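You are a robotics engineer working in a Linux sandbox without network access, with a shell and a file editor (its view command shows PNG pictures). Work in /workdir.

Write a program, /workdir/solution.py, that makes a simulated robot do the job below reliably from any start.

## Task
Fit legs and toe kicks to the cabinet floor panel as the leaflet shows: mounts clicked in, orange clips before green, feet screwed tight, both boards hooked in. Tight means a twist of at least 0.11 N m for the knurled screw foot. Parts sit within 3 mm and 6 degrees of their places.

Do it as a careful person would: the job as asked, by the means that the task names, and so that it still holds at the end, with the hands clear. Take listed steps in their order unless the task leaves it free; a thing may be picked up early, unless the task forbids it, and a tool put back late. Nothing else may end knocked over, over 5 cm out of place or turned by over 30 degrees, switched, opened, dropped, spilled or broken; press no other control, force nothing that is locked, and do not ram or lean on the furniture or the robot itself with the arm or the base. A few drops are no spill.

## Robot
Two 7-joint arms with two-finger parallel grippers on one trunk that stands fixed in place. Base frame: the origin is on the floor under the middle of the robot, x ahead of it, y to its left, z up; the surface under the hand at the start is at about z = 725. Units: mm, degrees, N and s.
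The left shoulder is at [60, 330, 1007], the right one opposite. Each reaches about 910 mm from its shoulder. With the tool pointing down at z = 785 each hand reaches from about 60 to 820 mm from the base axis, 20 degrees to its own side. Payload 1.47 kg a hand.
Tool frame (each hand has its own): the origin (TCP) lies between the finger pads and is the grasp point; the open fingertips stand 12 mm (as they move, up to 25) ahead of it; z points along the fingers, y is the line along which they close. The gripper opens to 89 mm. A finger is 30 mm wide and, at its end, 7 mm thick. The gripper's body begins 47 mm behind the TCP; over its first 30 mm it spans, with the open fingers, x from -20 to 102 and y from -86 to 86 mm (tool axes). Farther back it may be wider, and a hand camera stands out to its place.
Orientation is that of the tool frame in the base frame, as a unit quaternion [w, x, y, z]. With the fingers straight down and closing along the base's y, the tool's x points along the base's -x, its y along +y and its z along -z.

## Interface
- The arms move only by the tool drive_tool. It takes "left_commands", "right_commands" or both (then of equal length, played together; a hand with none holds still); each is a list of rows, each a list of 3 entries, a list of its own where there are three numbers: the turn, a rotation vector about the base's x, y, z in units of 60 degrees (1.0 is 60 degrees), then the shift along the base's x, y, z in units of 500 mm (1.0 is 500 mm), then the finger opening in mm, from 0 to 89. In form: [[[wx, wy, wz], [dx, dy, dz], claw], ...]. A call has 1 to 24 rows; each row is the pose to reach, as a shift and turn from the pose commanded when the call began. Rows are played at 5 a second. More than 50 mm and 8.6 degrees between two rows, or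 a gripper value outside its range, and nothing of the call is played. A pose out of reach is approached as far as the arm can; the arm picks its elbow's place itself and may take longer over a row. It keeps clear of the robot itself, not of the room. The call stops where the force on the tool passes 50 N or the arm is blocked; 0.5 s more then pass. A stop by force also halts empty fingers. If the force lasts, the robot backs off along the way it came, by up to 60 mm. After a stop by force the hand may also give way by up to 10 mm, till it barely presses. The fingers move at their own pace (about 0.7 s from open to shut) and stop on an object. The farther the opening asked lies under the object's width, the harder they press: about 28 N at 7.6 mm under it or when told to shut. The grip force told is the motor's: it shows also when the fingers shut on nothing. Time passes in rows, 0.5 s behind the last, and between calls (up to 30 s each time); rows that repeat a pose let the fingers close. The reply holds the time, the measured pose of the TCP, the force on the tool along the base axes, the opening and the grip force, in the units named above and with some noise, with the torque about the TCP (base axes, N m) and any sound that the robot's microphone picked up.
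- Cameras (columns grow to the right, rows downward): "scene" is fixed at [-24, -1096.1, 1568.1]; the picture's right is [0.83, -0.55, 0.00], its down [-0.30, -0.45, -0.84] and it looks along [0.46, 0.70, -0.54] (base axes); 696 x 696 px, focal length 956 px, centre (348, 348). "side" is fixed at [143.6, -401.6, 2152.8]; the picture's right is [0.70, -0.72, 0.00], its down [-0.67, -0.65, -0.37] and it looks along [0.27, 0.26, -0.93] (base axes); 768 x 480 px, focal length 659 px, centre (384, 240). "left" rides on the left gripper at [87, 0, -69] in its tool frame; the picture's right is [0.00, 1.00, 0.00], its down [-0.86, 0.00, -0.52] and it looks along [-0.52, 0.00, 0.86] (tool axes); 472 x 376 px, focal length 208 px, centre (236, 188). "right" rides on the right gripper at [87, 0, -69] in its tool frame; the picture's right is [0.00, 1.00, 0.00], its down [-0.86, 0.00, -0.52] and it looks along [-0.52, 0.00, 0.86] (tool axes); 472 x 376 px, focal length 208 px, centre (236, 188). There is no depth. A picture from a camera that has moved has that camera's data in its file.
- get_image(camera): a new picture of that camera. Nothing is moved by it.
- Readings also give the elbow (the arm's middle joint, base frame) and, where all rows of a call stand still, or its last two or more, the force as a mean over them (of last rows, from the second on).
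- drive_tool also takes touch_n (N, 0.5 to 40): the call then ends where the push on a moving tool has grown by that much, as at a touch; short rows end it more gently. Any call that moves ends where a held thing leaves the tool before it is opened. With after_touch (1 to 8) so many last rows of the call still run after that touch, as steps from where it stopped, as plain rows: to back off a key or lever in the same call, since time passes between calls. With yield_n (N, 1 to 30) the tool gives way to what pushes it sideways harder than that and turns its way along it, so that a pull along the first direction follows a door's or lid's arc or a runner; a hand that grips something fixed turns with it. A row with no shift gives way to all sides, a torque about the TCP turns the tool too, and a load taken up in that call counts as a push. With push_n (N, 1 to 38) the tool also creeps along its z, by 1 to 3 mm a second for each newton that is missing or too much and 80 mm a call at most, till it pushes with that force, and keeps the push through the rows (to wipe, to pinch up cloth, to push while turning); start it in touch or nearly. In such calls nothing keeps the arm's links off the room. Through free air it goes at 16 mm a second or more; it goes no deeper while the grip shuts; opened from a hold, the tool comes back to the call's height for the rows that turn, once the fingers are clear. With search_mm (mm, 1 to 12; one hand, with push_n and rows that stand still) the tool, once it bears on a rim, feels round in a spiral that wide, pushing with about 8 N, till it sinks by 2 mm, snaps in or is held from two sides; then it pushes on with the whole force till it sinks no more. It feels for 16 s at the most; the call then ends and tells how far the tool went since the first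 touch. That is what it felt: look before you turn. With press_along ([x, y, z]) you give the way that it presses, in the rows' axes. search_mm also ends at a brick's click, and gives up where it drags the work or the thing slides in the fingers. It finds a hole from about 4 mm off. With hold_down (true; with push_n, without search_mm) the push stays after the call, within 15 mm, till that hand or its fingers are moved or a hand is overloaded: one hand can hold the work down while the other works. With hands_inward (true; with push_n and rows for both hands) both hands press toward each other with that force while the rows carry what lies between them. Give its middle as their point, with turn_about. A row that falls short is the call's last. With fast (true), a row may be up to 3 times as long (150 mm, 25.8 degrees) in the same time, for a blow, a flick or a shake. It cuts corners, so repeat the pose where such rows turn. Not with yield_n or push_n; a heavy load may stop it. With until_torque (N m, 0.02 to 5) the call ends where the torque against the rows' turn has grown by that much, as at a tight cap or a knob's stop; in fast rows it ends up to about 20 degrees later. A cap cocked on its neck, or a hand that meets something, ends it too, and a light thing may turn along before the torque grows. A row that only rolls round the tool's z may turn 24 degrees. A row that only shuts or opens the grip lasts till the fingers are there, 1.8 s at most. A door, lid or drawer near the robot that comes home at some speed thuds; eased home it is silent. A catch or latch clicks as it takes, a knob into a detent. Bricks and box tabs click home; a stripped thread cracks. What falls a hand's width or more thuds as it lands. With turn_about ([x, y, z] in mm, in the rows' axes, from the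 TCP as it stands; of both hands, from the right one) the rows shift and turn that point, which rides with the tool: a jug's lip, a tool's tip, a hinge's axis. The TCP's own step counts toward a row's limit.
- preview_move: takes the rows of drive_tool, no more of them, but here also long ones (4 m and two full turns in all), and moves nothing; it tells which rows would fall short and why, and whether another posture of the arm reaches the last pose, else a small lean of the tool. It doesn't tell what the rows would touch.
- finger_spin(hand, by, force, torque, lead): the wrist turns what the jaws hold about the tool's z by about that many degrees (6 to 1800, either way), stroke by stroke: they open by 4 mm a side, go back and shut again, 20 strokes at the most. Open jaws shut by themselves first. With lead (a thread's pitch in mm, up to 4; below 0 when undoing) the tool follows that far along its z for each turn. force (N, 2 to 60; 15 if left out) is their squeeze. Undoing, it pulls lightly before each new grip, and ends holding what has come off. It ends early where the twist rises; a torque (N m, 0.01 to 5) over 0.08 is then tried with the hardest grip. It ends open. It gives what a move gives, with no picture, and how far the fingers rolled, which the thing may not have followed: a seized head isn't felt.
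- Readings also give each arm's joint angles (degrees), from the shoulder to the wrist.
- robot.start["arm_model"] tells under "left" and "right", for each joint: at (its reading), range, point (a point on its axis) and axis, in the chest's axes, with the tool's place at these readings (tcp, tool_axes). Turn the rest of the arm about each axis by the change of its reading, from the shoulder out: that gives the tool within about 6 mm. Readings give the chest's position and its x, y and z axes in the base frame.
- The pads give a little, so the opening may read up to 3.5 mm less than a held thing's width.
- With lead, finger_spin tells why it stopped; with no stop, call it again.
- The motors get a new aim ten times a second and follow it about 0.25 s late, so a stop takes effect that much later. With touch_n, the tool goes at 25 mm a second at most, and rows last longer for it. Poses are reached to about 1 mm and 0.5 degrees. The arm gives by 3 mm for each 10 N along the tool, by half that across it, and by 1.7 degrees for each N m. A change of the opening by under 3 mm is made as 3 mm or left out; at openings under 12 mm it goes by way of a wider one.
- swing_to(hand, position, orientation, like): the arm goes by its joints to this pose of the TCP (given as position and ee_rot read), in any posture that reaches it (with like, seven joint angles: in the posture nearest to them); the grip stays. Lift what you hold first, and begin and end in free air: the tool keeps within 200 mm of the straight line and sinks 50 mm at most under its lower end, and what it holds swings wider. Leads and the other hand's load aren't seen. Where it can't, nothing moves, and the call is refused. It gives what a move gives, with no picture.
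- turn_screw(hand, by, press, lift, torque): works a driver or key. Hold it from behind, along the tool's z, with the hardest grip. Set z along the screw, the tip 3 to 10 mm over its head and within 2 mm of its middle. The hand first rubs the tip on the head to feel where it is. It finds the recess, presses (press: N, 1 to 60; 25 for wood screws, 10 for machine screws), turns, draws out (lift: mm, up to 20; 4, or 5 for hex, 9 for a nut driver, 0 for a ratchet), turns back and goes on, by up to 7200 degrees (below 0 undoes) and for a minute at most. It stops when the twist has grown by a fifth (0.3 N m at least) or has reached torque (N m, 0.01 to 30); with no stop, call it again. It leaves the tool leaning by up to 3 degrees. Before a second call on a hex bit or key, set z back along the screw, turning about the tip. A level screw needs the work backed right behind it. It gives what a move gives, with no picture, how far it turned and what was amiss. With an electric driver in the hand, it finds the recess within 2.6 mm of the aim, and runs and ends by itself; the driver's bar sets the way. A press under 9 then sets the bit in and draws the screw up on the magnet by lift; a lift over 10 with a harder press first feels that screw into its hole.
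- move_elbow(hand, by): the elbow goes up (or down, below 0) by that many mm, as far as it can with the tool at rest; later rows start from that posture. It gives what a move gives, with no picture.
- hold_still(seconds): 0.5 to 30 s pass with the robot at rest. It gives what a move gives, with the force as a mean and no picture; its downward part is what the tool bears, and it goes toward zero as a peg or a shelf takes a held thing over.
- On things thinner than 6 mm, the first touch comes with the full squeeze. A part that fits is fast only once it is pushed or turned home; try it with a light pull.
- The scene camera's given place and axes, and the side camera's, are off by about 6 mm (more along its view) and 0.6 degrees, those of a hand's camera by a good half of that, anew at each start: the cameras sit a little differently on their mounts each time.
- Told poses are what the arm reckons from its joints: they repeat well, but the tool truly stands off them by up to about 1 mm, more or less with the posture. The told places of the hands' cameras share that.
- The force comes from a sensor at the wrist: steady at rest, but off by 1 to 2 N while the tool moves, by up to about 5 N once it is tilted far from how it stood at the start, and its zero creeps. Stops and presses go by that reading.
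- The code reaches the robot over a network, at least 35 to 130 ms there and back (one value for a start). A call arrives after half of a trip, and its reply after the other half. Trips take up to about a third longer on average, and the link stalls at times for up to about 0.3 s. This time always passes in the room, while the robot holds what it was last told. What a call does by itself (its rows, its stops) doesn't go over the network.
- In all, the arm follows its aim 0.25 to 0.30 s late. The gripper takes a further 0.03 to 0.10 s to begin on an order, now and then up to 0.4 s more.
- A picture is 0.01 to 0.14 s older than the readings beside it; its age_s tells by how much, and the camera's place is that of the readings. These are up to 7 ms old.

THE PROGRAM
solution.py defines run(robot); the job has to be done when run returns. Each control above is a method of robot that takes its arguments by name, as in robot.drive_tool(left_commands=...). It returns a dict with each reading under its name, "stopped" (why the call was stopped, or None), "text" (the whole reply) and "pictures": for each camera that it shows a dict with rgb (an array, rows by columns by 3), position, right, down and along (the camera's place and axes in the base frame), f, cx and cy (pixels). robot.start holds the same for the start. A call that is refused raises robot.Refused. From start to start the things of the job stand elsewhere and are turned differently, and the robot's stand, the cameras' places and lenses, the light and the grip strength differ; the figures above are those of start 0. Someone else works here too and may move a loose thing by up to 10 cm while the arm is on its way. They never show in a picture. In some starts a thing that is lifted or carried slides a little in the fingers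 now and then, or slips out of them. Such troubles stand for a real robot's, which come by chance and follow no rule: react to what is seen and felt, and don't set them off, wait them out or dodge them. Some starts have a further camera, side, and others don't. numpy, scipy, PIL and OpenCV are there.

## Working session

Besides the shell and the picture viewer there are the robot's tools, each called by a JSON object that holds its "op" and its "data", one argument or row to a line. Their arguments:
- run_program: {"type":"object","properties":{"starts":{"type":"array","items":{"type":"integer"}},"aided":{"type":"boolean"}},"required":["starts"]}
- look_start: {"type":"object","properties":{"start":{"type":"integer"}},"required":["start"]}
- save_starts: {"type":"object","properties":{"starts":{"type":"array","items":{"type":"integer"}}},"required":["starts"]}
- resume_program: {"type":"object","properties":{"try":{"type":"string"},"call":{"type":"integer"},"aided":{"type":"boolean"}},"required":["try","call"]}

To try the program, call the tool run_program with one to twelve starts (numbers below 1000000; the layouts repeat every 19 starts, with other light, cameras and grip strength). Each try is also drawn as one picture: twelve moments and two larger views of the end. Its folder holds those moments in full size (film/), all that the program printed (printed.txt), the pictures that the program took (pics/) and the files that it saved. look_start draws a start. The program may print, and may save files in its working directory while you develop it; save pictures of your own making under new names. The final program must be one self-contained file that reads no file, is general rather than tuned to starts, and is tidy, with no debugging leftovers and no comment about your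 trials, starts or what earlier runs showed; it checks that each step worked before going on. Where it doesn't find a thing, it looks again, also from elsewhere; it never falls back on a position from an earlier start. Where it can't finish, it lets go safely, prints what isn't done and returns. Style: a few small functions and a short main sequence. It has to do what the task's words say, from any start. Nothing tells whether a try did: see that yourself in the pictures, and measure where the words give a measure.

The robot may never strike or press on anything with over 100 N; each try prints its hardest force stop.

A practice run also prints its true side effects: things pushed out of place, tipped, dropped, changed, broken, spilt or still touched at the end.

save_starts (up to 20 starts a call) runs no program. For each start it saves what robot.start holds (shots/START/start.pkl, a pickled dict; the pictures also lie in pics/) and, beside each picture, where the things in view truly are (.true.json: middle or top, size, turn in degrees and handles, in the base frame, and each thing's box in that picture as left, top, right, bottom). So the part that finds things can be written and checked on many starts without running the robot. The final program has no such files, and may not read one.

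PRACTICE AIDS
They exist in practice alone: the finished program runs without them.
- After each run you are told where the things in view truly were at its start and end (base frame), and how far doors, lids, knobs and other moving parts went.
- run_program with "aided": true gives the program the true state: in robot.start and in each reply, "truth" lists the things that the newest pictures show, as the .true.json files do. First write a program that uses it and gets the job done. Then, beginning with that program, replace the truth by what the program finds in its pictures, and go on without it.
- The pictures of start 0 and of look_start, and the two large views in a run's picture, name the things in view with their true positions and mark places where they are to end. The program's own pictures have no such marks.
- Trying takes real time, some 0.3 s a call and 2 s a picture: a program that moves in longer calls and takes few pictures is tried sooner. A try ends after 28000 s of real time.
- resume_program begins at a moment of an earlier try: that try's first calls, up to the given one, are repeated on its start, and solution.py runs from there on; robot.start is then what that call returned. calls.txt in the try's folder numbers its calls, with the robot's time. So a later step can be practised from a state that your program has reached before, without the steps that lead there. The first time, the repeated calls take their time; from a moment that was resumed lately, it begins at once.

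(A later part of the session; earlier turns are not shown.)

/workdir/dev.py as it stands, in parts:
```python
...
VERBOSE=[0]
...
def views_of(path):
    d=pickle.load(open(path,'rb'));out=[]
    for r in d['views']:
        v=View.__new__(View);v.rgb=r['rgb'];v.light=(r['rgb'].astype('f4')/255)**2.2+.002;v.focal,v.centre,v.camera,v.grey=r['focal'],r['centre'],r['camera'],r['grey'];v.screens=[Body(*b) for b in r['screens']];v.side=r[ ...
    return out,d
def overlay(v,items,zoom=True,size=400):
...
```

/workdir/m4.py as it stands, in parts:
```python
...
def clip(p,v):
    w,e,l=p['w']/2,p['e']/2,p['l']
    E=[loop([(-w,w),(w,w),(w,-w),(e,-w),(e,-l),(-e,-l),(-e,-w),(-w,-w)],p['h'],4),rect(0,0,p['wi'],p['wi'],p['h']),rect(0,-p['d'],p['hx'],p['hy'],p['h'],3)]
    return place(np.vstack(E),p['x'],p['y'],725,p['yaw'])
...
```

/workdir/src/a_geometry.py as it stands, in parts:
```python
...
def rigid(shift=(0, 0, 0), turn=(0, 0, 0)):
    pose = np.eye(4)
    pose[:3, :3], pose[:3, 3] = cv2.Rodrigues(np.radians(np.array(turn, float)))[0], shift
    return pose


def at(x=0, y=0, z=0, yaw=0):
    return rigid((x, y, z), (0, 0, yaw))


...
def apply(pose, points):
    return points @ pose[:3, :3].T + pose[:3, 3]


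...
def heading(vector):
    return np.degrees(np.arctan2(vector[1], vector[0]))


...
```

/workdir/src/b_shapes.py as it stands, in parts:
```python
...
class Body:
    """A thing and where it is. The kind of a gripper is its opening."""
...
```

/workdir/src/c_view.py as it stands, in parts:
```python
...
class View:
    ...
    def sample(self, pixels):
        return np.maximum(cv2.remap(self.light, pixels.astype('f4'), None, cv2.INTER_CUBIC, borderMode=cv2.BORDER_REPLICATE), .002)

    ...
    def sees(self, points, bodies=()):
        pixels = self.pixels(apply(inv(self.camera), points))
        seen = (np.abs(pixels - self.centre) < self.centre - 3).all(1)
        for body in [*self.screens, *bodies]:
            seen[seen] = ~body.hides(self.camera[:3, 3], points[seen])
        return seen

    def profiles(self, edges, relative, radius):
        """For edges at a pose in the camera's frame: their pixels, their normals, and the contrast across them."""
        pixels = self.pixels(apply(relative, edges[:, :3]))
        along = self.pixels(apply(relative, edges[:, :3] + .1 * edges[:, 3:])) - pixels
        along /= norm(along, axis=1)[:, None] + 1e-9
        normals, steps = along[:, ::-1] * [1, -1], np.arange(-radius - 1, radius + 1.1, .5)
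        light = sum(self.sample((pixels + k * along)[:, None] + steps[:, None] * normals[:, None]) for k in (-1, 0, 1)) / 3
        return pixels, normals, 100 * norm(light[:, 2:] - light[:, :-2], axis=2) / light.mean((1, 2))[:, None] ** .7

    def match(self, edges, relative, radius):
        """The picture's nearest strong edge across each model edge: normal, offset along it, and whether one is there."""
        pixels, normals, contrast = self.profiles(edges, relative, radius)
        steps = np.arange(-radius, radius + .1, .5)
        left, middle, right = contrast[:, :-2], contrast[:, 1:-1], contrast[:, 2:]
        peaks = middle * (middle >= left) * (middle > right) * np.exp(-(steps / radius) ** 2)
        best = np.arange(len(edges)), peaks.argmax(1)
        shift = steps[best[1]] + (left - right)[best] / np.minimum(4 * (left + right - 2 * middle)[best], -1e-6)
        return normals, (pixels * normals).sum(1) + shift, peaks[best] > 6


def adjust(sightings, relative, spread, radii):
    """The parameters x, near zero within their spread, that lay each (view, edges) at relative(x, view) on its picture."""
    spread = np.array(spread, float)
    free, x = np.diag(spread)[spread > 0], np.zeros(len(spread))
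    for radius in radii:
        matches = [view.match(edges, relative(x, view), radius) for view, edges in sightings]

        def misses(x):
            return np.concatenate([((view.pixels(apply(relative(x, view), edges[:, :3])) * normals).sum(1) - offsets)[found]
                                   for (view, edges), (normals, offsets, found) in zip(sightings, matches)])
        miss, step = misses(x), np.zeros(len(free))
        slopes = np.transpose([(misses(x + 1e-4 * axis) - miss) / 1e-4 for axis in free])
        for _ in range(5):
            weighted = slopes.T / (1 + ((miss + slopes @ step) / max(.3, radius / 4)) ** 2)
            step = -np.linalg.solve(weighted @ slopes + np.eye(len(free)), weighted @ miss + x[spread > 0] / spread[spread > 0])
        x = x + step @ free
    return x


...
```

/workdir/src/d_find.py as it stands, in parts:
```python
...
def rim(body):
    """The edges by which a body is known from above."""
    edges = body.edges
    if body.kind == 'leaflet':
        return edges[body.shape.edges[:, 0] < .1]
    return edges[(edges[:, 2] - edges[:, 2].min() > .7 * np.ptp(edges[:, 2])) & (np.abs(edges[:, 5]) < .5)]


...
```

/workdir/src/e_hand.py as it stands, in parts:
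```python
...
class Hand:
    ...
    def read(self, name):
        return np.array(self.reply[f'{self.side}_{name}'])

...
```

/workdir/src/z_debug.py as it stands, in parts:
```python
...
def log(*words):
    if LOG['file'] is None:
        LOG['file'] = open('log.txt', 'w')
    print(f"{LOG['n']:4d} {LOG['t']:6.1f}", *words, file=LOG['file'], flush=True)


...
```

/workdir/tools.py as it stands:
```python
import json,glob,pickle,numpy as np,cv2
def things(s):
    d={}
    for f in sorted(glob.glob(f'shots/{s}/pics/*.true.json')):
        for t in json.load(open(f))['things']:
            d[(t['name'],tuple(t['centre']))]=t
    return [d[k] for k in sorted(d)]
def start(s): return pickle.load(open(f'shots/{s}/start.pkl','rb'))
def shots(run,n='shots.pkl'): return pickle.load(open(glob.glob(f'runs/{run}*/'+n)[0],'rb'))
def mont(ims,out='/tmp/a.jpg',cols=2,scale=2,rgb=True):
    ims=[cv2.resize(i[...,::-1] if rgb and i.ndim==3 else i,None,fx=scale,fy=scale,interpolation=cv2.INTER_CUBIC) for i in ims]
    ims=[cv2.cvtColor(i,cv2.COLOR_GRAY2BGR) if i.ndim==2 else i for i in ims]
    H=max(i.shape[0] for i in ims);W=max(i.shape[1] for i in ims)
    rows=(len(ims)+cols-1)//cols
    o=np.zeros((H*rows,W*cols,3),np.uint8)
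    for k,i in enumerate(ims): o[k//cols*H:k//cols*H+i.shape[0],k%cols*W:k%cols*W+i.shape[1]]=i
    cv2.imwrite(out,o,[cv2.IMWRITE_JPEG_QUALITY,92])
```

```bash
cd /workdir; grep -v ' find \| body \|around' runs/016_start57/log.txt | awk '$1>61 && $1<112' | sed 's/ q \[[^]]*\]//; s/  */ /g' | cut -c1-170; grep -h 'PECK\|SEAT\|AFTER\|MOVE\|MISHAP' runs/016_*/log.txt | sed 's/  */ /g'| cut -c1-120
```

```text
 62 116.7 . r 0 swing [ 450.2 -462.5 999.9] F [-0.1 0. -0.2] T [ 0.02 -0.01 0.02] o 88.8 
 63 116.7 MOVE 0 mount [539. 151.2 725. 0.4 0. ] left 0 40 0 2.1
 64 119.4 . l 9 [539.5 150.5 874.3] F [ 0.5 0.2 -0.1] T [-0.02 0.08 -0.01] o 50.1 
 67 121.6 . l 1 [539.5 151.2 874.6] F [0.2 0.2 0.1] T [-0.03 0.03 -0.01] o 50.1 
 68 127.1 . l 24 {'touch_n': 5} [538.8 151.4 757.7] F [0.1 0.4 0.3] T [-0.05 0.02 0. ] o 50.1 
 69 128.4 . l 1 [538.8 151.4 758.1] F [0.1 0.4 0.2] T [-0.05 0.03 0. ] o 40.0 
 69 128.4 picked [ 0.15 -0.39 -0.61 0. 0. -0.23]
 70 130.4 . l 7 [538.6 151.3 884.2] F [-0.1 0.4 -0.3] T [-0.06 0. -0.01] o 40.0 
 71 132.0 . l 4 [659.8 39.5 884.2] F [ 0.1 0.1 -0.3] T [-0.02 0.01 0. ] o 40.0 
 73 133.1 held [ 1.2 1.1 -1.6 -0.02 -0.32 0.06]
 73 133.1 held [ 0.04 0.96 -0.01 0.1 -0.2 -0.13]
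 73 133.1 panel [-0.58 -0.46 -0.2 0.05 0. 0.05]
 73 133.1 host [ 0.01 -0.13 0. 0. 0. 0.04]
 74 134.1 . l 1 [659.6 40.4 885.4] F [ 0.1 0. -0.5] T [ 0. 0.02 -0.01] o 40.0 
 75 139.0 . l 21 {'touch_n': 5} [659.6 40.3 782.7] F [ 0.2 0.4 -0.2] T [-0.06 0.03 -0.01] o 40.0 
 77 140.1 held [ 1.41 0.11 -1.65 -0.06 -0.15 0.07]
 77 140.1 held [-0.06 0.11 -0.01 -0.01 0.1 0. ]
 77 140.1 panel [-0.07 -0.11 -0.19 0.1 0.01 -0. ]
 77 140.1 host [0. 0. 0. 0. 0. 0.]
 78 141.3 . l 1 [659.3 40.3 779.6] F [ 0. 0.3 -0.4] T [-0.05 0. -0.01] o 40.0 
 79 142.7 . l 4 [659.3 40.7 771.3] F [0.1 0.3 0.4] T [-0.05 -0.01 0. ] o 40.0 
 79 142.7 PECK mount 0 IN -4.2 [-0.11 -0.19 0. -0.07 -0.32 -0.2 ] left 0
 80 143.8 . l 1 {'touch_n': 5} [659.5 40.5 771.3] F [0.2 0.2 0.3] T [-0.05 0. 0. ] o 40.0 stopped in row 1 (left hand): the force on the tool changed 
 80 143.8 SEAT mount 1.8
 81 146.9 . l 12 {'push_n': 26, 'yield_n': 2, 'press_along': [0, 0, -1]} [659.6 40.5 770.2] F [-2.5 1.8 26. ] T [ 0.04 0.05 -0.03] o 40.0 snap
 82 148.4 . l 1 [659.6 40.5 770.2] F [0. 0.1 0.1] T [-0.02 -0.01 0. ] o 50.1 
 83 149.2 . l 0 swing [659.5 40.5 774.4] F [-0.1 0.1 -0.2] T [-0.01 -0.01 -0.01] o 50.1 
 84 151.1 . l 6 [659.5 40.6 874.8] F [ 0. 0.2 -0.1] T [-0.02 0.01 -0.01] o 50.1 
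 86 152.2 panel [ 0.1 -0.02 -0.16 0.14 0.05 -0.06]
 86 152.2 AFTER mount [-0.01 -0.04 0. 0. 0. 0.08] 0.8 [1. 0.8 0.88 0.86]
 87 156.1 . l 12 [450.1 462.4 999.7] F [0.1 0. 0.1] T [0.01 0.02 0. ] o 50.1 
 88 156.9 . l 0 swing [450.6 461.9 999.7] F [0.1 0.1 0. ] T [-0.01 0.02 -0.02] o 50.1 
 89 156.9 MOVE 1 mount [468.2 142.5 725. 0.3 0. ] right 0 40 270 2.1
 90 161.4 . r 17 [468.2 143. 874.5] F [ 0. 0. -0.3] T [0.01 0.01 0.01] o 50.1 
 93 163.5 . r 1 [470.4 143.6 874.4] F [0. 0. 0.] T [0.01 0. 0.01] o 50.1 
 94 169.0 . r 24 {'touch_n': 5} [470.2 143.8 757.5] F [ 0.1 -0.3 -0.1] T [0.06 0.02 0.01] o 50.1 
 95 170.1 . r 1 [470.2 143.8 757.8] F [ 0.1 -0.2 0.2] T [0.07 0.01 0.01] o 40.0 
 95 170.1 picked [ 0.31 0.27 -0.31 0.08 0.08 -0.12]
 96 172.1 . r 7 [469.8 144.1 884.1] F [ 0.3 0. -0.5] T [0.01 0.05 0.02] o 40.0 
 97 175.3 . r 12 [ 659.9 -140.2 885. ] F [ 0.5 -0.1 -0.9] T [0.02 0.1 0.01] o 40.0 
 99 176.4 held [ 1.24 -0.11 -2.17 -0.06 -1.1 0.03]
 99 176.4 held [-0. -0.02 -0. -0.03 -0. 0.02]
 99 176.4 panel [ 1.42 0.17 -0.52 0.12 0.08 -0.08]
 99 176.4 host [0.08 0.01 0. 0. 0. 0.06]
 100 177.4 . r 1 [ 661.8 -141. 886.7] F [-0.1 -0.1 -0.5] T [0.01 0.01 0.01] o 40.0 
 101 182.3 . r 21 {'touch_n': 5} [ 662.7 -140.8 783.5] F [-0.2 -0.1 -0.2] T [ 0.03 -0.02 0.02] o 40.0 
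 103 183.5 held [ 0.17 0.22 -0.29 0.02 0.16 0.04]
 103 183.5 held [-0.13 0.22 -0.01 -0. 0.06 0.08]
 103 183.5 panel [-0.25 -0.35 -0.75 0.06 0.26 0.1 ]
 103 183.5 host [0. 0. 0. 0. 0. 0.]
 104 184.5 . r 1 [ 662.8 -140.8 781.2] F [-0.4 -0.1 0. ] T [ 0.04 -0.06 0.01] o 40.0 
 105 186.0 . r 4 [ 662. -140.4 774.3] F [-2.7 -0.6 3.3] T [0.01 0.03 0.01] o 40.0 
 105 186.0 PECK mount 0 IN -2.2 [-0.31 -0.27 -0. -0.08 0.13 0.07] right 0
 106 187.1 . r 2 {'touch_n': 5} [ 661.6 -140.5 773.5] F [-0.4 -0.1 -0.5] T [0. 0.07 0.01] o 40.0 stopped in row 2 (right hand): the force on the tool changed 
 107 188.5 . r 2 {'touch_n': 8} [ 662.6 -140.7 771.2] F [-0.8 -0.3 0.7] T [0.02 0.03 0. ] o 40.0 stopped in row 2 (right hand): the force on the tool changed 
 107 188.5 SEAT mount 0.7
 108 191.6 . r 12 {'push_n': 26, 'yield_n': 2, 'press_along': [0, 0, -1]} [ 663. -140.2 769.3] F [-1.9 -1.6 25.7] T [0.1 0.11 0.04] o 40.0 snap
 109 193.5 . r 1 [ 663. -140.2 769.4] F [ 0.1 -0.2 0. ] T [0.03 0.02 0.02] o 50.1 
 110 194.3 . r 0 swing [ 662.8 -140.2 772.8] F [ 0. -0.4 -0.2] T [0.06 0.02 0.02] o 50.1 
 111 196.2 . r 6 [ 663.1 -139.9 875.3] F [ 0.2 -0.1 -0.1] T [0.02 0.05 0.01] o 50.1 
 63 116.7 MOVE 0 mount [539. 151.2 725. 0.4 0. ] left 0 40 0 2.1
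 79 142.7 PECK mount 0 IN -4.2 [-0.11 -0.19 0. -0.07 -0.32 -0.2 ] left 0
 80 143.8 SEAT mount 1.8
 86 152.2 AFTER mount [-0.01 -0.04 0. 0. 0. 0.08] 0.8 [1. 0.8 0.88 0.86]
 89 156.9 MOVE 1 mount [468.2 142.5 725. 0.3 0. ] right 0 40 270 2.1
 105 186.0 PECK mount 0 IN -2.2 [-0.31 -0.27 -0. -0.08 0.13 0.07] right 0
 107 188.5 SEAT mount 0.7
 113 197.3 AFTER mount [ 0.56 -0.03 0. 0. 0. 0.19] 0.76 [1. 0.76 0.92 0.85]
 116 201.7 MOVE 2 mount [442.3 252.8 725. -2.7 0. ] left 0 40 90 2.5
 132 230.7 PECK mount 0 out 3.1 [ 0.97 -0.19 -0.06 0.11 -0.4 -0.06] left 0
 137 235.5 PECK mount 1 out 6.0 [ 2.33 -1.17 -0.25 0.09 -0.5 -0.23] left 0
 142 240.2 PECK mount 2 out 6.4 [ 0.8 -1.11 -0.09 0.12 -0.24 -0.14] left 0
 147 245.1 PECK mount 3 out 8.0 [ 3.64 0.31 -0.49 0.16 -0.16 -0.11] left 0
 152 249.9 PECK mount 4 out 9.2 [ 3.67 1.01 -0.54 -0.11 0.1 0.02] left 0
 157 254.3 PECK mount 5 out 13.6 [ 1.16 -0.29 -0.1 0.16 -0.25 0.24] left 0
 157 254.3 MISHAP the mount would not go in
 245 394.7 MISHAP the mount did not come down on the table
 295 487.1 MISHAP the mount did not come down on the table
 345 571.4 MISHAP the mount did not come down on the table
 395 656.8 MISHAP the mount did not come down on the table
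 63 117.7 MOVE 0 mount [554.7 213. 725. 79.8 0. ] left 0 40 90 2.0
 79 144.2 PECK mount 0 IN -2.7 [-0.67 0.18 -0. -0.16 0.03 -0.17] left 0
 81 146.7 SEAT mount 0.3
 87 155.1 AFTER mount [0.31 0.03 0. 0. 0. 0.15] 0.67 [1. 0.67 0.92 0.84]
 90 159.9 MOVE 1 mount [440.6 152. 725. 69. 0. ] right 0 40 0 2.0
 106 189.8 PECK mount 0 out -1.9 [-0.43 -0.64 -0. 0.26 -0.12 -0.09] right 0
 111 195.5 PECK mount 1 IN -4.8 [-0.21 -0.17 -0. -0.07 0. -0.25] right 0
 112 196.6 SEAT mount 0.9
 118 205.8 AFTER mount [ 0.36 -0.07 0. 0. 0. 0.14] 0.61 [1. 0.61 0.9 0.83]
 121 211.6 MOVE 2 mount [435.2 240.8 725. 15.9 0. ] left 0 40 0 2.1
 124 215.8 MISHAP a leg has been moved
 170 289.9 MOVE 2 mount [435.1 240.8 725. 15.6 0. ] left 0 40 0 2.1
 173 293.3 MISHAP a leg has been moved
 219 373.3 MOVE 2 mount [435.2 240.7 725. 15.8 0. ] left 0 40 0 2.1
 235 401.1 PECK mount 0 IN -3.8 [0.13 0.15 0. 0.19 0.09 0.12] left 0
 236 402.4 SEAT mount 2.2
 242 411.2 AFTER mount [ 0.7 -0.01 0. 0. 0. 0.34] 0.73 [1. 0.73 0.86 0.85]
 243 411.2 MOVE 3 mount [664.1 173.9 725. 68.1 0. ] left 0 40 270 2.5
 246 415.5 MISHAP a leg has been moved
 292 495.9 MOVE 3 mount [664.3 173.8 725. 68.4 0. ] left 0 40 270 2.5
 298 509.5 MISHAP the fingers did not close on the part
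 345 588.6 MOVE 3 mount [581. 181.8 725. 62.8 0. ] left 0 40 0 2.1
 361 615.6 PECK mount 0 IN -3.2 [-0.37 -0.73 -0.01 0. -0.23 -0.16] left 0
 362 616.7 SEAT mount 2.0
 368 625.1 AFTER mount [0.24 0.14 0. 0. 0. 0.3 ] 0.73 [1. 0.94 0.73 0.83]
 369 625.1 MOVE 4 leg [449.7 409.2 725. 36.8 0. ] left 0 30 90 0.3
 377 641.3 MISHAP the left hand was held up
 64 114.9 MOVE 0 mount [465.9 290.4 725. 73.1 0. ] left 0 40 90 2.0
 80 142.3 PECK mount 0 IN -2.7 [-0.46 0.69 -0. 0.08 -0.09 0.01] left 0
 82 144.5 SEAT mount 0.6
 88 153.0 AFTER mount [0.48 0.06 0. 0. 0. 0.2 ] 0.49 [1. 0.49 0.9 0.84]
 91 157.7 MOVE 1 mount [415.3 41.3 725. 77.4 0. ] right 0 40 0 2.1
 107 186.1 PECK mount 0 IN -4.6 [-0.39 -0.09 -0. -0.09 -0.08 -0.19] right 0
 108 187.3 SEAT mount 1.6
 114 195.4 AFTER mount [-0.1 0.06 0. 0. 0. 0.12] 0.69 [1. 0.69 0.92 0.85]
 117 199.6 MOVE 2 mount [548.7 232.1 725. 1.6 0. ] left 0 40 0 2.1
 133 224.2 PECK mount 0 IN -4.9 [-0.41 0.1 -0. 0.25 0.01 -0.01] left 0
 134 225.5 SEAT mount 0.7
 140 234.0 AFTER mount [ 0.59 -0.16 0. 0. 0. 0.12] 0.67 [1. 0.67 0.75 0.85]
 141 234.0 MOVE 3 mount [722.9 244. 725. 80.4 0. ] left 10 40 90 3.3
 157 263.4 PECK mount 0 out 1.2 [ 0.82 -0.96 0.12 0.13 -0.38 0.06] left 10
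 162 267.8 PECK mount 1 out 1.2 [ 0.47 -0.89 0.07 0.08 -0.28 0.13] left 10
 167 272.1 PECK mount 2 out 1.3 [ 0.58 -0.82 0.08 -0.01 -0.3 0.07] left 10
 172 276.8 PECK mount 3 out 1.1 [ 0.84 -0.93 0.12 0.03 -0.01 0.06] left 10
 177 281.2 PECK mount 4 out 1.2 [ 0.81 -1.19 0.12 0.13 -0.02 0.07] left 10
 182 285.8 PECK mount 5 out 3.4 [ 1.08 -1.42 0.09 0.08 0.08 0.12] left 10
 187 290.4 PECK mount 6 out 6.2 [ 2.73 -1.94 0.1 0.19 -0.09 0.4 ] left 10
 192 294.8 PECK mount 7 out 6.2 [ 1.8 -1.24 0.07 0.13 -0.17 0.05] left 10
 197 299.1 PECK mount 8 out 5.7 [ 1.52 -0.65 0.05 0.23 -0.62 -0.02] left 10
 202 303.5 PECK mount 9 out 5.5 [ 2.19 -1.26 0.07 0.25 -0.26 0.06] left 10
 207 307.9 PECK mount 10 out 5.8 [ 1.5 -1.02 0.05 0.14 -0.17 0.13] left 10
 212 312.3 PECK mount 11 out 5.5 [ 1.58 0.17 0.06 0.12 -0.32 0.2 ] left 10
 217 316.7 PECK mount 12 out 5.8 [-0.11 -1.51 -0.01 0.19 -0.59 -0. ] left 10
 222 321.1 PECK mount 13 out 6.1 [ 1.34 -1.07 0.05 0.25 -0.42 -0.29] left 10
 223 322.2 MISHAP the mount would not go in
 269 402.0 MISHAP the left hand was held up
 315 481.8 MOVE 3 mount [613. 218. 725. 60.8 0. ] left 10 40 90 2.8
 327 506.2 MISHAP something lies in the way of the mount
 377 587.1 MISHAP the mount did not come down on the table
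 428 670.3 MISHAP the mount did not come down on the table
```

```bash
cd /workdir && cat > lg.sh <<'E'
# lg.sh run from to [pattern to drop]
awk -v a=$2 -v b=$3 '$1>=a && $1<=b' runs/$1*/log.txt | grep -v " find \| body ${4:+\|$4}" | sed "s/ q \[[^]]*\]//; s/  */ /g; s/{'push_n': \([0-9]*\)[^}]*}/push\1/; s/{'touch_n': \([0-9]*\)}/touch\1/; s/stopped in row \([0-9]*\) ([a-z ]*)/STOP\1/; s/the force on the tool changed.*/touch/; s/\[ /[/g; s/ \]/]/g" | cut -c1-150
E
chmod +x lg.sh; ./lg.sh 016_start57 116 138; ./lg.sh 016_start62 369 377; grep around runs/016_start62/log.txt | sed 's/  */ /g' | awk '$1==124||$1==246||$1==295'
```

```text
 116 201.7 MOVE 2 mount [442.3 252.8 725. -2.7 0.] left 0 40 90 2.5
 117 205.0 . l 12 [442.5 252.7 874.8] F [-0.3 -0.1 -0.1] T [0.02 -0.04 -0.01] o 50.1 
 119 206.1 around long board [581. 331.] [0.13 -0.06 0.05] 0.25 [0.42 0.94 0.25 0.96]
 119 206.1 around leg [502. 385.] [-0.34 -0.26 1.52] 0.79 [0.37 0.79 0.79 0.92]
 119 206.1 around mount [624. 249.] [0.21 0.44 0.06] 0.84 [1. 0.84 0.94 0.91]
 119 206.1 around mount [442. 253.] [-0.2 0.02 -0.06] 0.78 [1. 0.92 0.78 0.86]
 120 207.2 . l 1 [442.5 252.7 874.8] F [-0.5 0.2 0.] T [-0.02 -0.06 0.] o 50.1 
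 121 212.6 . l 24 touch5 [442. 252.7 756.8] F [-0.3 0.2 0.] T [-0.02 -0.04 0.] o 50.1 
 122 214.2 . l 1 [442.1 252.8 757.3] F [-0.5 0.2 -0.1] T [-0.03 -0.07 -0.01] o 40.0 
 122 214.2 picked [0.02 -0.03 0.19 0. 0. 0.03]
 123 216.3 . l 7 [441.2 252.9 884.6] F [-0.5 0.3 -0.3] T [-0.05 -0.07 -0.01] o 40.0 
 124 219.6 . l 12 [522.2 39.4 884.] F [-0.9 0.2 -0.4] T [-0.02 -0.11 -0.01] o 40.0 
 126 220.7 held [2.12 1.09 -0.23 0.03 -0.61 0.01]
 126 220.7 held [0. 0.12 0. -0. -0.01 0.04]
 126 220.7 panel [-1.8 0.29 -0.5 0.08 0.28 0.05]
 126 220.7 host [-0.17 -0.16 0. 0. 0. -0.01]
 127 221.7 . l 1 [522.8 39.7 884.2] F [-0.4 0.4 -0.3] T [-0.05 -0.05 0.] o 40.0 
 128 226.6 . l 21 touch5 [523.1 40.5 783.4] F [-0.3 0.1 -0.2] T [-0.02 -0.04 -0.01] o 40.0 
 130 227.7 held [-5.46 -0.91 4.84 -0.09 3.87 0.02]
 130 227.7 held [-0. -0.17 0. -0.02 0.02 0.02]
 130 227.7 panel [0.18 0.16 -0.42 -0.02 0.11 0.11]
 130 227.7 host [0. 0. 0. 0. 0. 0.]
 131 229.2 . l 3 [516.7 39.7 775.3] F [0.2 0.8 -0.5] T [-0.1 -0.01 0.] o 40.0 
 132 230.7 . l 4 [517.6 39.7 774.1] F [-4.5 4.8 13.6] T [0.11 0.3 0.03] o 40.0 
 132 230.7 PECK mount 0 out 3.1 [0.97 -0.19 -0.06 0.11 -0.4 -0.06] left 0
 133 231.7 . l 2 [516.4 38.7 777.3] F [-0.3 0.2 -0.3] T [-0.02 -0.05 0.] o 40.0 
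 135 232.8 held [-4.73 -0.95 4.14 -0.03 2.7 -0.03]
 135 232.8 held [-0.01 -0.05 0. -0.03 0.02 -0.02]
 135 232.8 panel [0.33 -0.12 0. -0.06 0.04 -0.07]
 135 232.8 host [-0.06 -0.07 0. 0. 0. -0.03]
 136 234.1 . l 2 [514.2 39.7 773.5] F [0.9 2.6 3.3] T [0.04 -0.03 0.01] o 40.0 
 137 235.5 . l 4 [514.5 39.6 773.3] F [-3.8 9. 22.2] T [0.3 0.41 0.06] o 40.0 
 137 235.5 PECK mount 1 out 6.0 [2.33 -1.17 -0.25 0.09 -0.5 -0.23] left 0
 138 236.6 . l 2 [513.2 39.6 773.6] F [2.4 4.3 3.] T [0.16 -0.08 0.07] o 40.0 
 369 625.1 MOVE 4 leg [449.7 409.2 725. 36.8 0.] left 0 30 90 0.3
 370 629.5 . l 14 [450.3 409.5 876.4] F [0.5 -0.1 1.] T [0. 0.08 0.] o 40.0 
 372 630.6 around long board [590. 335.] [0.37 -0.37 0.04] 0.64 [0.35 0.93 0.64 0.97]
 372 630.6 around leg [609. 418.] [-0.51 -0.09 -1.02] 0.53 [0.43 0.53 0.77 0.86]
 372 630.6 around leg [450. 409.] [0.03 0.53 0.64] 0.67 [0.9 0.81 0.67 0.85]
 373 631.7 . l 1 [448.8 409.1 876.5] F [0. -0.1 0.7] T [0. 0.01 -0.01] o 40.0 
 374 635.5 . l 16 touch5 [449.5 409.8 800.3] F [0.1 -0.2 0.8] T [0.01 0.04 -0.01] o 40.0 
 375 636.6 . l 1 [449.5 409.7 800.3] F [0.3 0. 0.8] T [0. 0.04 -0.01] o 30.0 
 375 636.6 picked [0. -0.13 -0.53 0.21 -0.1 -0.07]
 376 638.7 . l 7 [449.4 409.6 926.4] F [0.2 -0.2 -0.4] T [0. 0.04 -0.02] o 30.0 
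 377 641.3 . l 11 [640. 80.9 927.] F [0.3 -0.3 1.] T [0.03 0.04 -0.01] o 0.0 STOP10: the held thing left the tool; thud
 377 641.3 MISHAP the left hand was held up
 377 641.3 Traceback (most recent call last):
 377 641.3 end real 970 cpu 167
 124 215.8 around long board [590. 335.] [ 0.15 0.04 -0.08] 0.64 [0.31 0.92 0.64 0.89]
 124 215.8 around leg [450. 409.] [-0.05 -0.26 0.45] 0.0 [0.3 0.73 0.77 0. ]
 246 415.5 around long board [590. 335.] [-0. 0. 0.] nan [0. 0. 0. 0.]
 246 415.5 around leg [816. 223.] [-0.41 0.47 -0.83] 0.0 [0.33 0.69 0.62 0. ]
 295 500.9 around long board [590. 335.] [-0. 0. -0.] nan [0. 0. 0. 0.]
 295 500.9 around leg [816. 223.] [-0.12 0.67 -0.05] 0.67 [0.37 0.73 0.77 0.33]
 295 500.9 around leg [790. 147.] [-0.46 0.25 1.57] 0.73 [0.9 0.74 0.73 0.86]
 295 500.9 around mount [664. 174.] [-0.32 0.1 0.05] 0.8 [1. 0.8 0.92 0.83]
```

```bash
cd /workdir && cat > v1.py <<'E'
from dev import *
# v1.py run n n n: pictures at insertion with the model laid over
run=glob.glob(f'runs/{sys.argv[1]}*')[0];ims=[]
for n in sys.argv[2:]:
    V,d=views_of(glob.glob(f'{run}/*[a-z]{int(n):04d}.pkl')[0] if 0 else [f for f in glob.glob(f'{run}/*{int(n):04d}.pkl') if 'state' not in f][0]);v=V[0]
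    items=[]
    if len(v.screens)>1:
        e=v.screens[1].edges;items.append((e[v.sees(e[:,:3])],(0,255,0)))
    if 'part' in d: b=Body(*d['part']);items.append((rim(b),(0,255,0)))
    ims.append(overlay(v,items,zoom=bool(items) and 'part' not in d,size=400))
mont(ims,cols=3,scale=1)
E
python3 v1.py 016_start57 77 126 130 135 140 150
```

```text
(no output)
```

View /tmp/a.jpg

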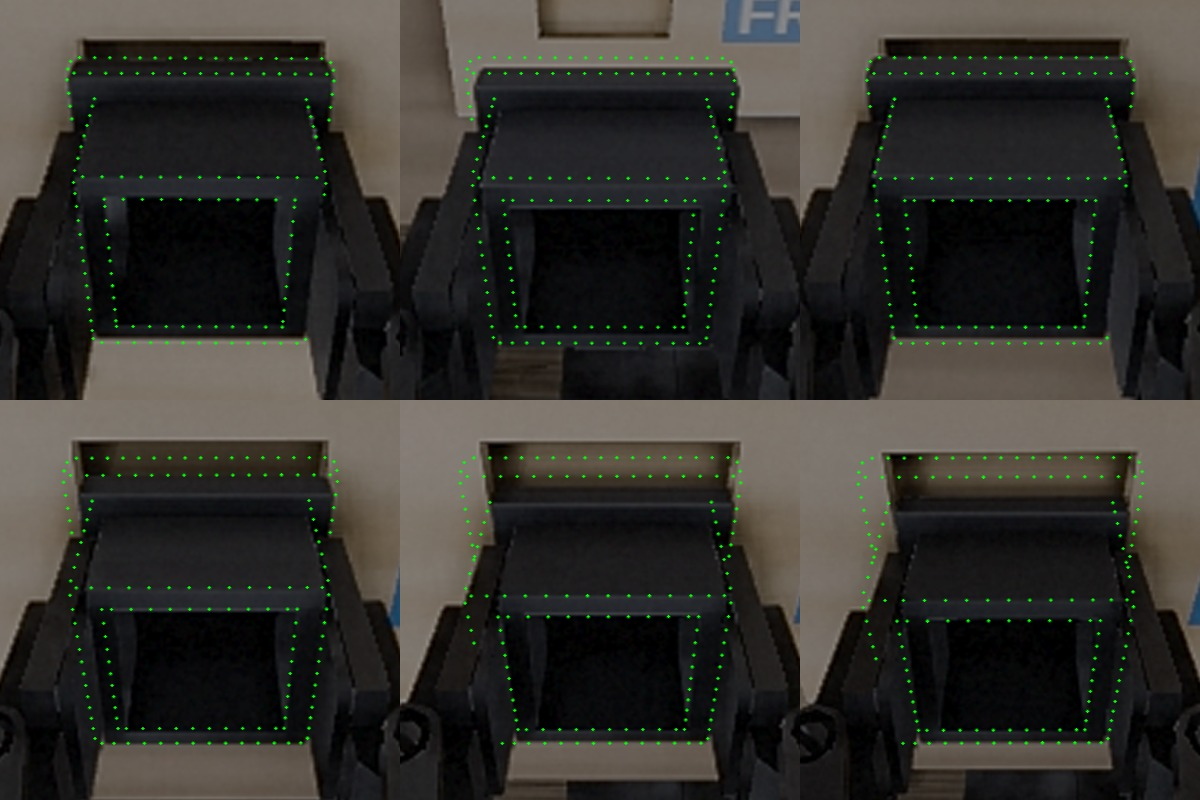

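```bash
cd /workdir && ./lg.sh 016_start64 141 166 around;./lg.sh 016_start64 266 270;  ./lg.sh 016_start62 292 299 around; python3 v1.py 016_start64 127 131 151 155 160 165
```

```text
 141 234.0 MOVE 3 mount [722.9 244. 725. 80.4 0.] left 10 40 90 3.3
 142 237.9 . l 13 [724.2 246.3 877.3] F [0.9 1.3 0.1] T [-0.16 0.12 -0.02] o 50.2 
 145 239.8 . l 1 [723.2 246. 876.9] F [0.7 0.4 0.5] T [-0.06 0.11 -0.03] o 50.2 
 146 245.3 . l 24 touch5 [722.9 246.3 759.5] F [0.3 0.3 0.1] T [-0.04 0.06 -0.01] o 50.2 
 147 246.4 . l 1 [722.9 246.3 759.6] F [0.4 0.2 0.5] T [-0.04 0.05 -0.01] o 39.9 
 147 246.4 picked [-0.29 0.19 0.08 0.22 -0.01 0.07]
 148 248.4 . l 7 [722.6 245.6 886.5] F [0.3 0. 0.] T [-0.02 0.05 -0.02] o 39.9 
 149 252.1 . l 11 [522.9 -136.5 886.8] F [0.3 0.3 -0.2] T [-0.06 0.06 -0.01] o 39.9 
 151 253.3 held [0.46 -0.86 -1.4 -0.03 -0.73 -0.]
 151 253.3 held [-0.73 -0.9 -0.01 -0.06 -0. 0.02]
 151 253.3 panel [0.32 -0.43 -0.22 0.1 -0.02 -0.02]
 151 253.3 host [-0.11 -0.14 0. 0. 0. 0.08]
 152 255.0 . l 1 [521.4 -136.7 886.7] F [0.4 0.4 -0.2] T [-0.06 0.07 -0.01] o 39.9 
 153 259.8 . l 21 touch5 [521.4 -137.3 784.4] F [0.8 0.5 -0.2] T [-0.1 0.13 -0.03] o 39.9 
 155 260.9 held [-1.7 -0.52 1.53 0. 1.89 -0.05]
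 155 260.9 held [-0.02 -0.06 0. 0.05 -0.01 -0.07]
 155 260.9 panel [-0.24 -0.64 -0.46 -0.04 -0.06 -0.11]
 155 260.9 host [-0. 0. 0. 0. 0. -0.]
 156 262.0 . l 2 [520.3 -135.7 779.5] F [0.4 0.1 0.1] T [-0.05 0.07 -0.04] o 39.9 
 157 263.4 . l 4 [521.5 -136.4 777.] F [-0.2 1.7 7.4] T [0.16 0.15 -0.02] o 39.9 
 157 263.4 PECK mount 0 out 1.2 [0.82 -0.96 0.12 0.13 -0.38 0.06] left 10
 158 264.4 . l 2 [520. -136.1 781.5] F [0.2 0.4 -0.1] T [-0.07 0.05 -0.01] o 39.9 
 160 265.5 held [-0.15 -0.12 0.32 0.04 0.86 0.01]
 160 265.5 held [-0.14 -0.04 0. 0.06 0.01 -0.04]
 160 265.5 panel [-0.17 0.11 -0.38 0.04 -0.04 0.04]
 160 265.5 host [0. 0. 0. 0. 0. 0.]
 161 266.4 . l 1 [520.9 -134.9 780.4] F [0.2 0.3 -0.1] T [-0.05 0.04 -0.02] o 39.9 
 162 267.8 . l 4 [521.3 -135.9 777.] F [-1. 1.7 7.4] T [0.14 0.1 0.] o 39.9 
 162 267.8 PECK mount 1 out 1.2 [0.47 -0.89 0.07 0.08 -0.28 0.13] left 10
 163 268.8 . l 2 [519.8 -135.5 781.9] F [0.4 0.3 -0.2] T [-0.04 0.07 -0.02] o 39.9 
 165 269.9 held [0.84 0.13 -0.65 0.06 -0.05 -0.01]
 165 269.9 held [0.25 -0.15 -0. 0.04 0.05 0.01]
 165 269.9 panel [-0. -0.02 -0.45 -0.02 -0.1 -0.04]
 165 269.9 host [0. -0. 0. 0. 0. 0.]
 166 270.8 . l 1 [520.8 -136.4 779.7] F [0.3 0.3 -0.3] T [-0.06 0.05 -0.02] o 39.9 
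 268 397.7 . r 0 swing [450. -461.2 999.5] F [-0.4 -0.3 0.] T [0.05 -0.04 0.02] o 60.0 
 269 402.0 . l 18 [616.4 180.4 879.5] F [0.3 0.3 0.1] T [-0.08 0.04 0.01] o 0.0 STOP18: the held thing left the tool; thud
 269 402.0 MISHAP the left hand was held up
 292 495.9 MOVE 3 mount [664.3 173.8 725. 68.4 0.] left 0 40 270 2.5
 293 499.8 . l 11 [663.8 173.8 875.9] F [-0.1 -0.4 0.3] T [0.06 -0.01 -0.01] o 50.0 
 296 502.8 . l 1 [664.1 173.6 875.] F [0.1 -0.2 0.6] T [0.02 0.03 0.] o 50.0 
 297 508.2 . l 24 touch5 [663.8 173. 756.3] F [0. -0.3 0.6] T [0.03 0.01 0.] o 50.0 
 298 509.5 . l 1 [663.8 173.1 756.9] F [0.2 -0.3 0.6] T [0.04 0.03 -0.01] o 0.0 
 298 509.5 MISHAP the fingers did not close on the part
```

View /tmp/a.jpg

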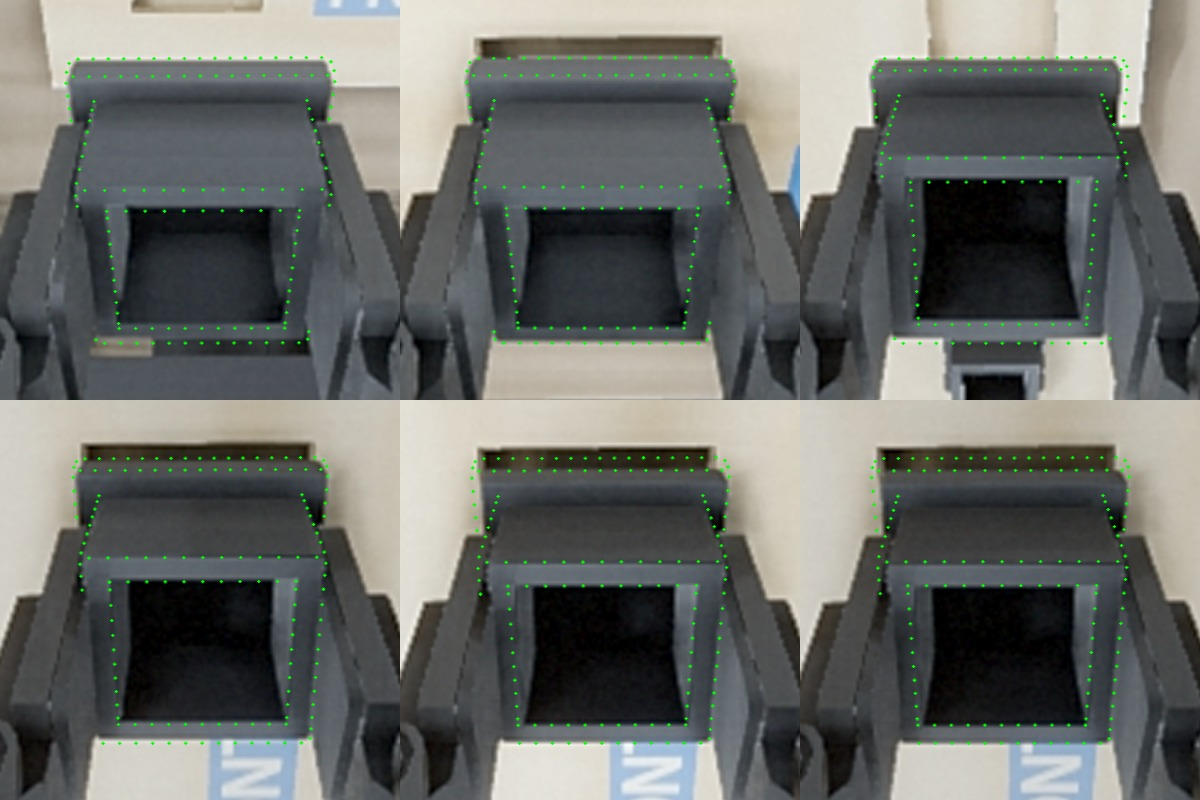

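View /workdir/runs/016_start62/film.png

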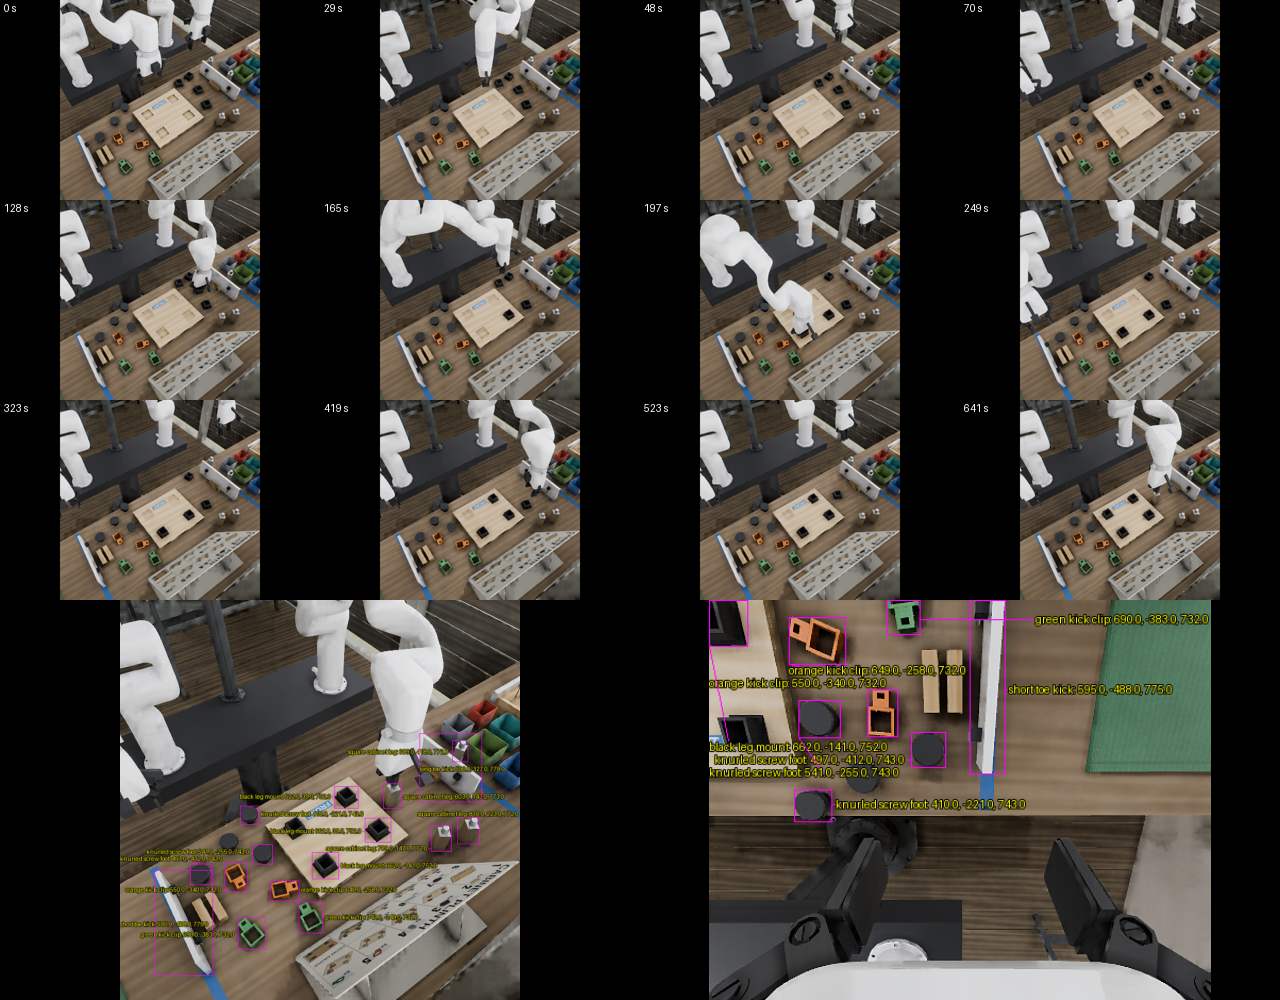

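```bash
cd /workdir && python3 - <<'E'
p='src/c_view.py';s=open(p).read()
old=s[s.index("    def profiles(self"):s.index("def adjust(")]
new='''    def profiles(self, edges, relative, radius):
        """For edges at a pose in the camera's frame: their pixels, their normals, and at half-pixel steps along
        each normal the contrast of the picture's edges, and how far beside that step they lie."""
        pixels = self.pixels(apply(relative, edges[:, :3]))
        along = self.pixels(apply(relative, edges[:, :3] + .1 * edges[:, 3:])) - pixels
        along /= norm(along, axis=1)[:, None] + 1e-9
        normals, steps = along[:, ::-1] * [1, -1], np.arange(-radius - 1, radius + 1.1, .5)
        light = sum(self.sample((pixels + k * along)[:, None] + steps[:, None] * normals[:, None]) for k in (-1, 0, 1)) / 3
        contrast = 100 * norm(light[:, 2:] - light[:, :-2], axis=2) / light.mean((1, 2))[:, None] ** .7
        left, middle, right = contrast[:, :-2], contrast[:, 1:-1], contrast[:, 2:]
        beside = (left - right) / np.minimum(4 * (left + right - 2 * middle), -1e-6)
        return pixels, normals, middle * (middle >= left) * (middle > right), beside

    def match(self, edges, relative, radius):
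        """The picture's nearest strong edge across each model edge: normal, offset along it, and whether one is there."""
        pixels, normals, peaks, beside = self.profiles(edges, relative, radius)
        steps = np.arange(-radius, radius + .1, .5)
        peaks = peaks * np.exp(-(steps / radius) ** 2)
        best = np.arange(len(edges)), peaks.argmax(1)
        return normals, (pixels * normals).sum(1) + steps[best[1]] + beside[best], peaks[best] > 6


'''
s=s.replace(old,new);open(p,'w').write(s)
E
cat > src/d_slide.py <<'E'


def slide(view, body, frame):
    """How a held body has slid along x and z of that frame and turned about its y: by trying all, no slide being favoured."""
    edges, camera = body.edges[view.sees(body.edges[:, :3])], inv(view.camera)
    pixels, normals, peaks, _ = view.profiles(edges, camera, 30)
    peaks = cv2.GaussianBlur(np.minimum(peaks / 8, 1).astype('f4'), (7, 1), 1.5) * 3.7

    def moved(x, z, turn):
        return frame @ rigid((x, 0, z), (0, turn, 0)) @ inv(frame)
    slopes = [((view.pixels(apply(camera @ moved(*axis), edges[:, :3])) - pixels) * normals).sum(1) for axis in np.eye(3)]
    trials = np.mgrid[-8:8.1:.5, -12:12.1, -14:14.1].reshape(3, -1).T
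    scores = peaks[np.arange(len(edges)), np.clip(60.5 + 2 * trials @ slopes, 0, 120).astype(int)].mean(1)
    reach = norm(trials, axis=1)
    log('slide', trials[scores.argmax()], round(scores.max(), 2), trials[np.argmax(scores * (reach < 2.3))], round(scores[reach < 2.3].max(), 2), round(scores[reach > 4].max(), 2))  #dbg
    return moved(*trials[np.argmax(scores)]) if scores.max() > 1.15 * scores[reach < 2.3].max() else np.eye(4)
E
cat > t10.py <<'E'
from dev import *
VERBOSE[0]=1
for f in sorted(glob.glob('runs/016*/seat*.pkl')):
    V,d=views_of(f);v=V[0];held=d['held']
    if 'last' in dir() and last[0]==(f[:17],d['slot']): held=last[1]
    last=((f[:17],d['slot']),held)
    b=v.screens[1];b.pose=d['pose']@held
    frame=at(*d['pose'][:3,3],heading(d['pose'][:3,1])-90)
    print(f[14:16],f[-8:-4],d['slot'],round(d['pose'][2,3]),end=' ');t=time.time();slide(v,b,frame)
print(time.time()-t)
E
python3 t10.py | sed 's/  */ /g'
```

```text
57 0073 0 885 slide [-6.5 6. 3. ] 0.65 [ 0. 0. -1.] 0.49 0.65
57 0077 0 783 slide [-5.5 5. 4. ] 0.62 [ 1. -1. -1.] 0.47 0.62
57 0099 1 885 slide [ 1. -2. -1.] 0.9 [ 0. -1. -1.] 0.89 0.82
57 0103 1 784 slide [ 1.5 -2. -2. ] 0.85 [ 0.5 -1. -2. ] 0.83 0.82
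57 0126 2 884 slide [-4.5 6. 4. ] 0.72 [ 1.5 0. -1. ] 0.6 0.72
57 0130 2 783 slide [-4.5 6. 4. ] 0.73 [ 1. 1. -1.] 0.58 0.73
57 0135 2 777 slide [ 5. -3. -2.] 0.62 [ 2. 0. -1.] 0.49 0.62
57 0140 2 774 slide [-6.5 12. -1. ] 0.65 [ 1. 1. -1.] 0.49 0.65
57 0145 2 774 slide [-5.5 6. 3. ] 0.6 [ 2. 0. -1.] 0.52 0.6
57 0150 2 773 slide [-6. 6. 4.] 0.61 [ 2. 0. -1.] 0.55 0.61
57 0155 2 773 slide [-1. 6. 4.] 0.67 [ 1. 1. -1.] 0.62 0.67
62 0073 0 884 slide [ 1.5 -2. -3. ] 0.91 [ 0.5 -1. -2. ] 0.89 0.88
62 0077 0 785 slide [ 1.5 -2. -2. ] 0.86 [ 0.5 -1. -2. ] 0.83 0.84
62 0100 1 885 slide [0. 0. 1.] 0.7 [0. 0. 1.] 0.7 0.64
62 0104 1 784 slide [ 1.5 -1. 0. ] 0.6 [ 1.5 -1. 0. ] 0.6 0.59
62 0109 1 782 slide [ 0. -1. 5.] 0.58 [ 1. 0. -2.] 0.56 0.58
62 0229 2 884 slide [ 1.5 -2. 0. ] 0.95 [ 0.5 -1. 0. ] 0.95 0.93
62 0233 2 783 slide [1.5 0. 4. ] 0.83 [ 0.5 -1. -1. ] 0.81 0.83
62 0355 3 884 slide [0.5 3. 3. ] 0.9 [ 0.5 1. -2. ] 0.86 0.9
62 0359 3 784 slide [-5.5 5. 3. ] 0.8 [ 0. 1. -2.] 0.71 0.8
64 0074 0 884 slide [ 1.5 -2. -1. ] 0.97 [ 0.5 -1. -1. ] 0.95 0.93
64 0078 0 782 slide [ 1. -1. -1.] 0.92 [ 1. -1. -1.] 0.92 0.84
64 0101 1 884 slide [-5.5 5. 3. ] 0.92 [ 1.5 -1. -1. ] 0.85 0.92
64 0105 1 782 slide [-6.5 6. 4. ] 0.88 [ 1.5 -1. -1. ] 0.71 0.88
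64 0127 2 884 slide [-0.5 1. -5. ] 0.93 [ 0.5 -1. 0. ] 0.87 0.93
64 0131 2 784 slide [ 1.5 -2. -1. ] 0.93 [ 0.5 -1. 0. ] 0.91 0.89
64 0151 3 887 slide [-3. -1. -9.] 0.76 [-1.5 1. 0. ] 0.74 0.76
64 0155 3 784 slide [ 0.5 -2. -2. ] 0.75 [ 0.5 -2. -1. ] 0.74 0.73
64 0160 3 782 slide [ 1. -3. -2.] 0.75 [ 0.5 -2. -1. ] 0.74 0.72
64 0165 3 782 slide [-3. 2. 1.] 0.75 [ 0.5 -2. -1. ] 0.7 0.73
64 0170 3 782 slide [ 0.5 -2. -2. ] 0.78 [ 0.5 -2. -1. ] 0.77 0.72
64 0175 3 782 slide [ 0.5 -2. -1. ] 0.76 [ 0.5 -2. -1. ] 0.76 0.71
64 0180 3 782 slide [-3. 2. 1.] 0.71 [ 1. -2. 0.] 0.67 0.7
64 0185 3 779 slide [-3. 2. 3.] 0.69 [ 0.5 -2. -1. ] 0.64 0.69
64 0190 3 776 slide [-3.5 2. 3. ] 0.81 [-1.5 0. 1. ] 0.69 0.81
64 0195 3 776 slide [-4. 3. 3.] 0.77 [ 0. -1. -2.] 0.65 0.77
64 0200 3 776 slide [-3.5 2. 2. ] 0.78 [ 0. -1. -1.] 0.69 0.78
64 0205 3 776 slide [-3.5 2. 3. ] 0.73 [ 0.5 -2. -1. ] 0.66 0.73
64 0210 3 775 slide [-3. 2. 2.] 0.76 [ 0. -1. -2.] 0.68 0.76
64 0215 3 775 slide [-4. 3. 3.] 0.73 [ 0. -1. -2.] 0.67 0.73
64 0220 3 776 slide [-4. 3. 3.] 0.75 [ 0. -1. -2.] 0.72 0.75
64 0325 3 886 slide [ 2.5 -12. 3. ] 0.87 [-1.5 0. -1. ] 0.61 0.87
0.03191113471984863
```

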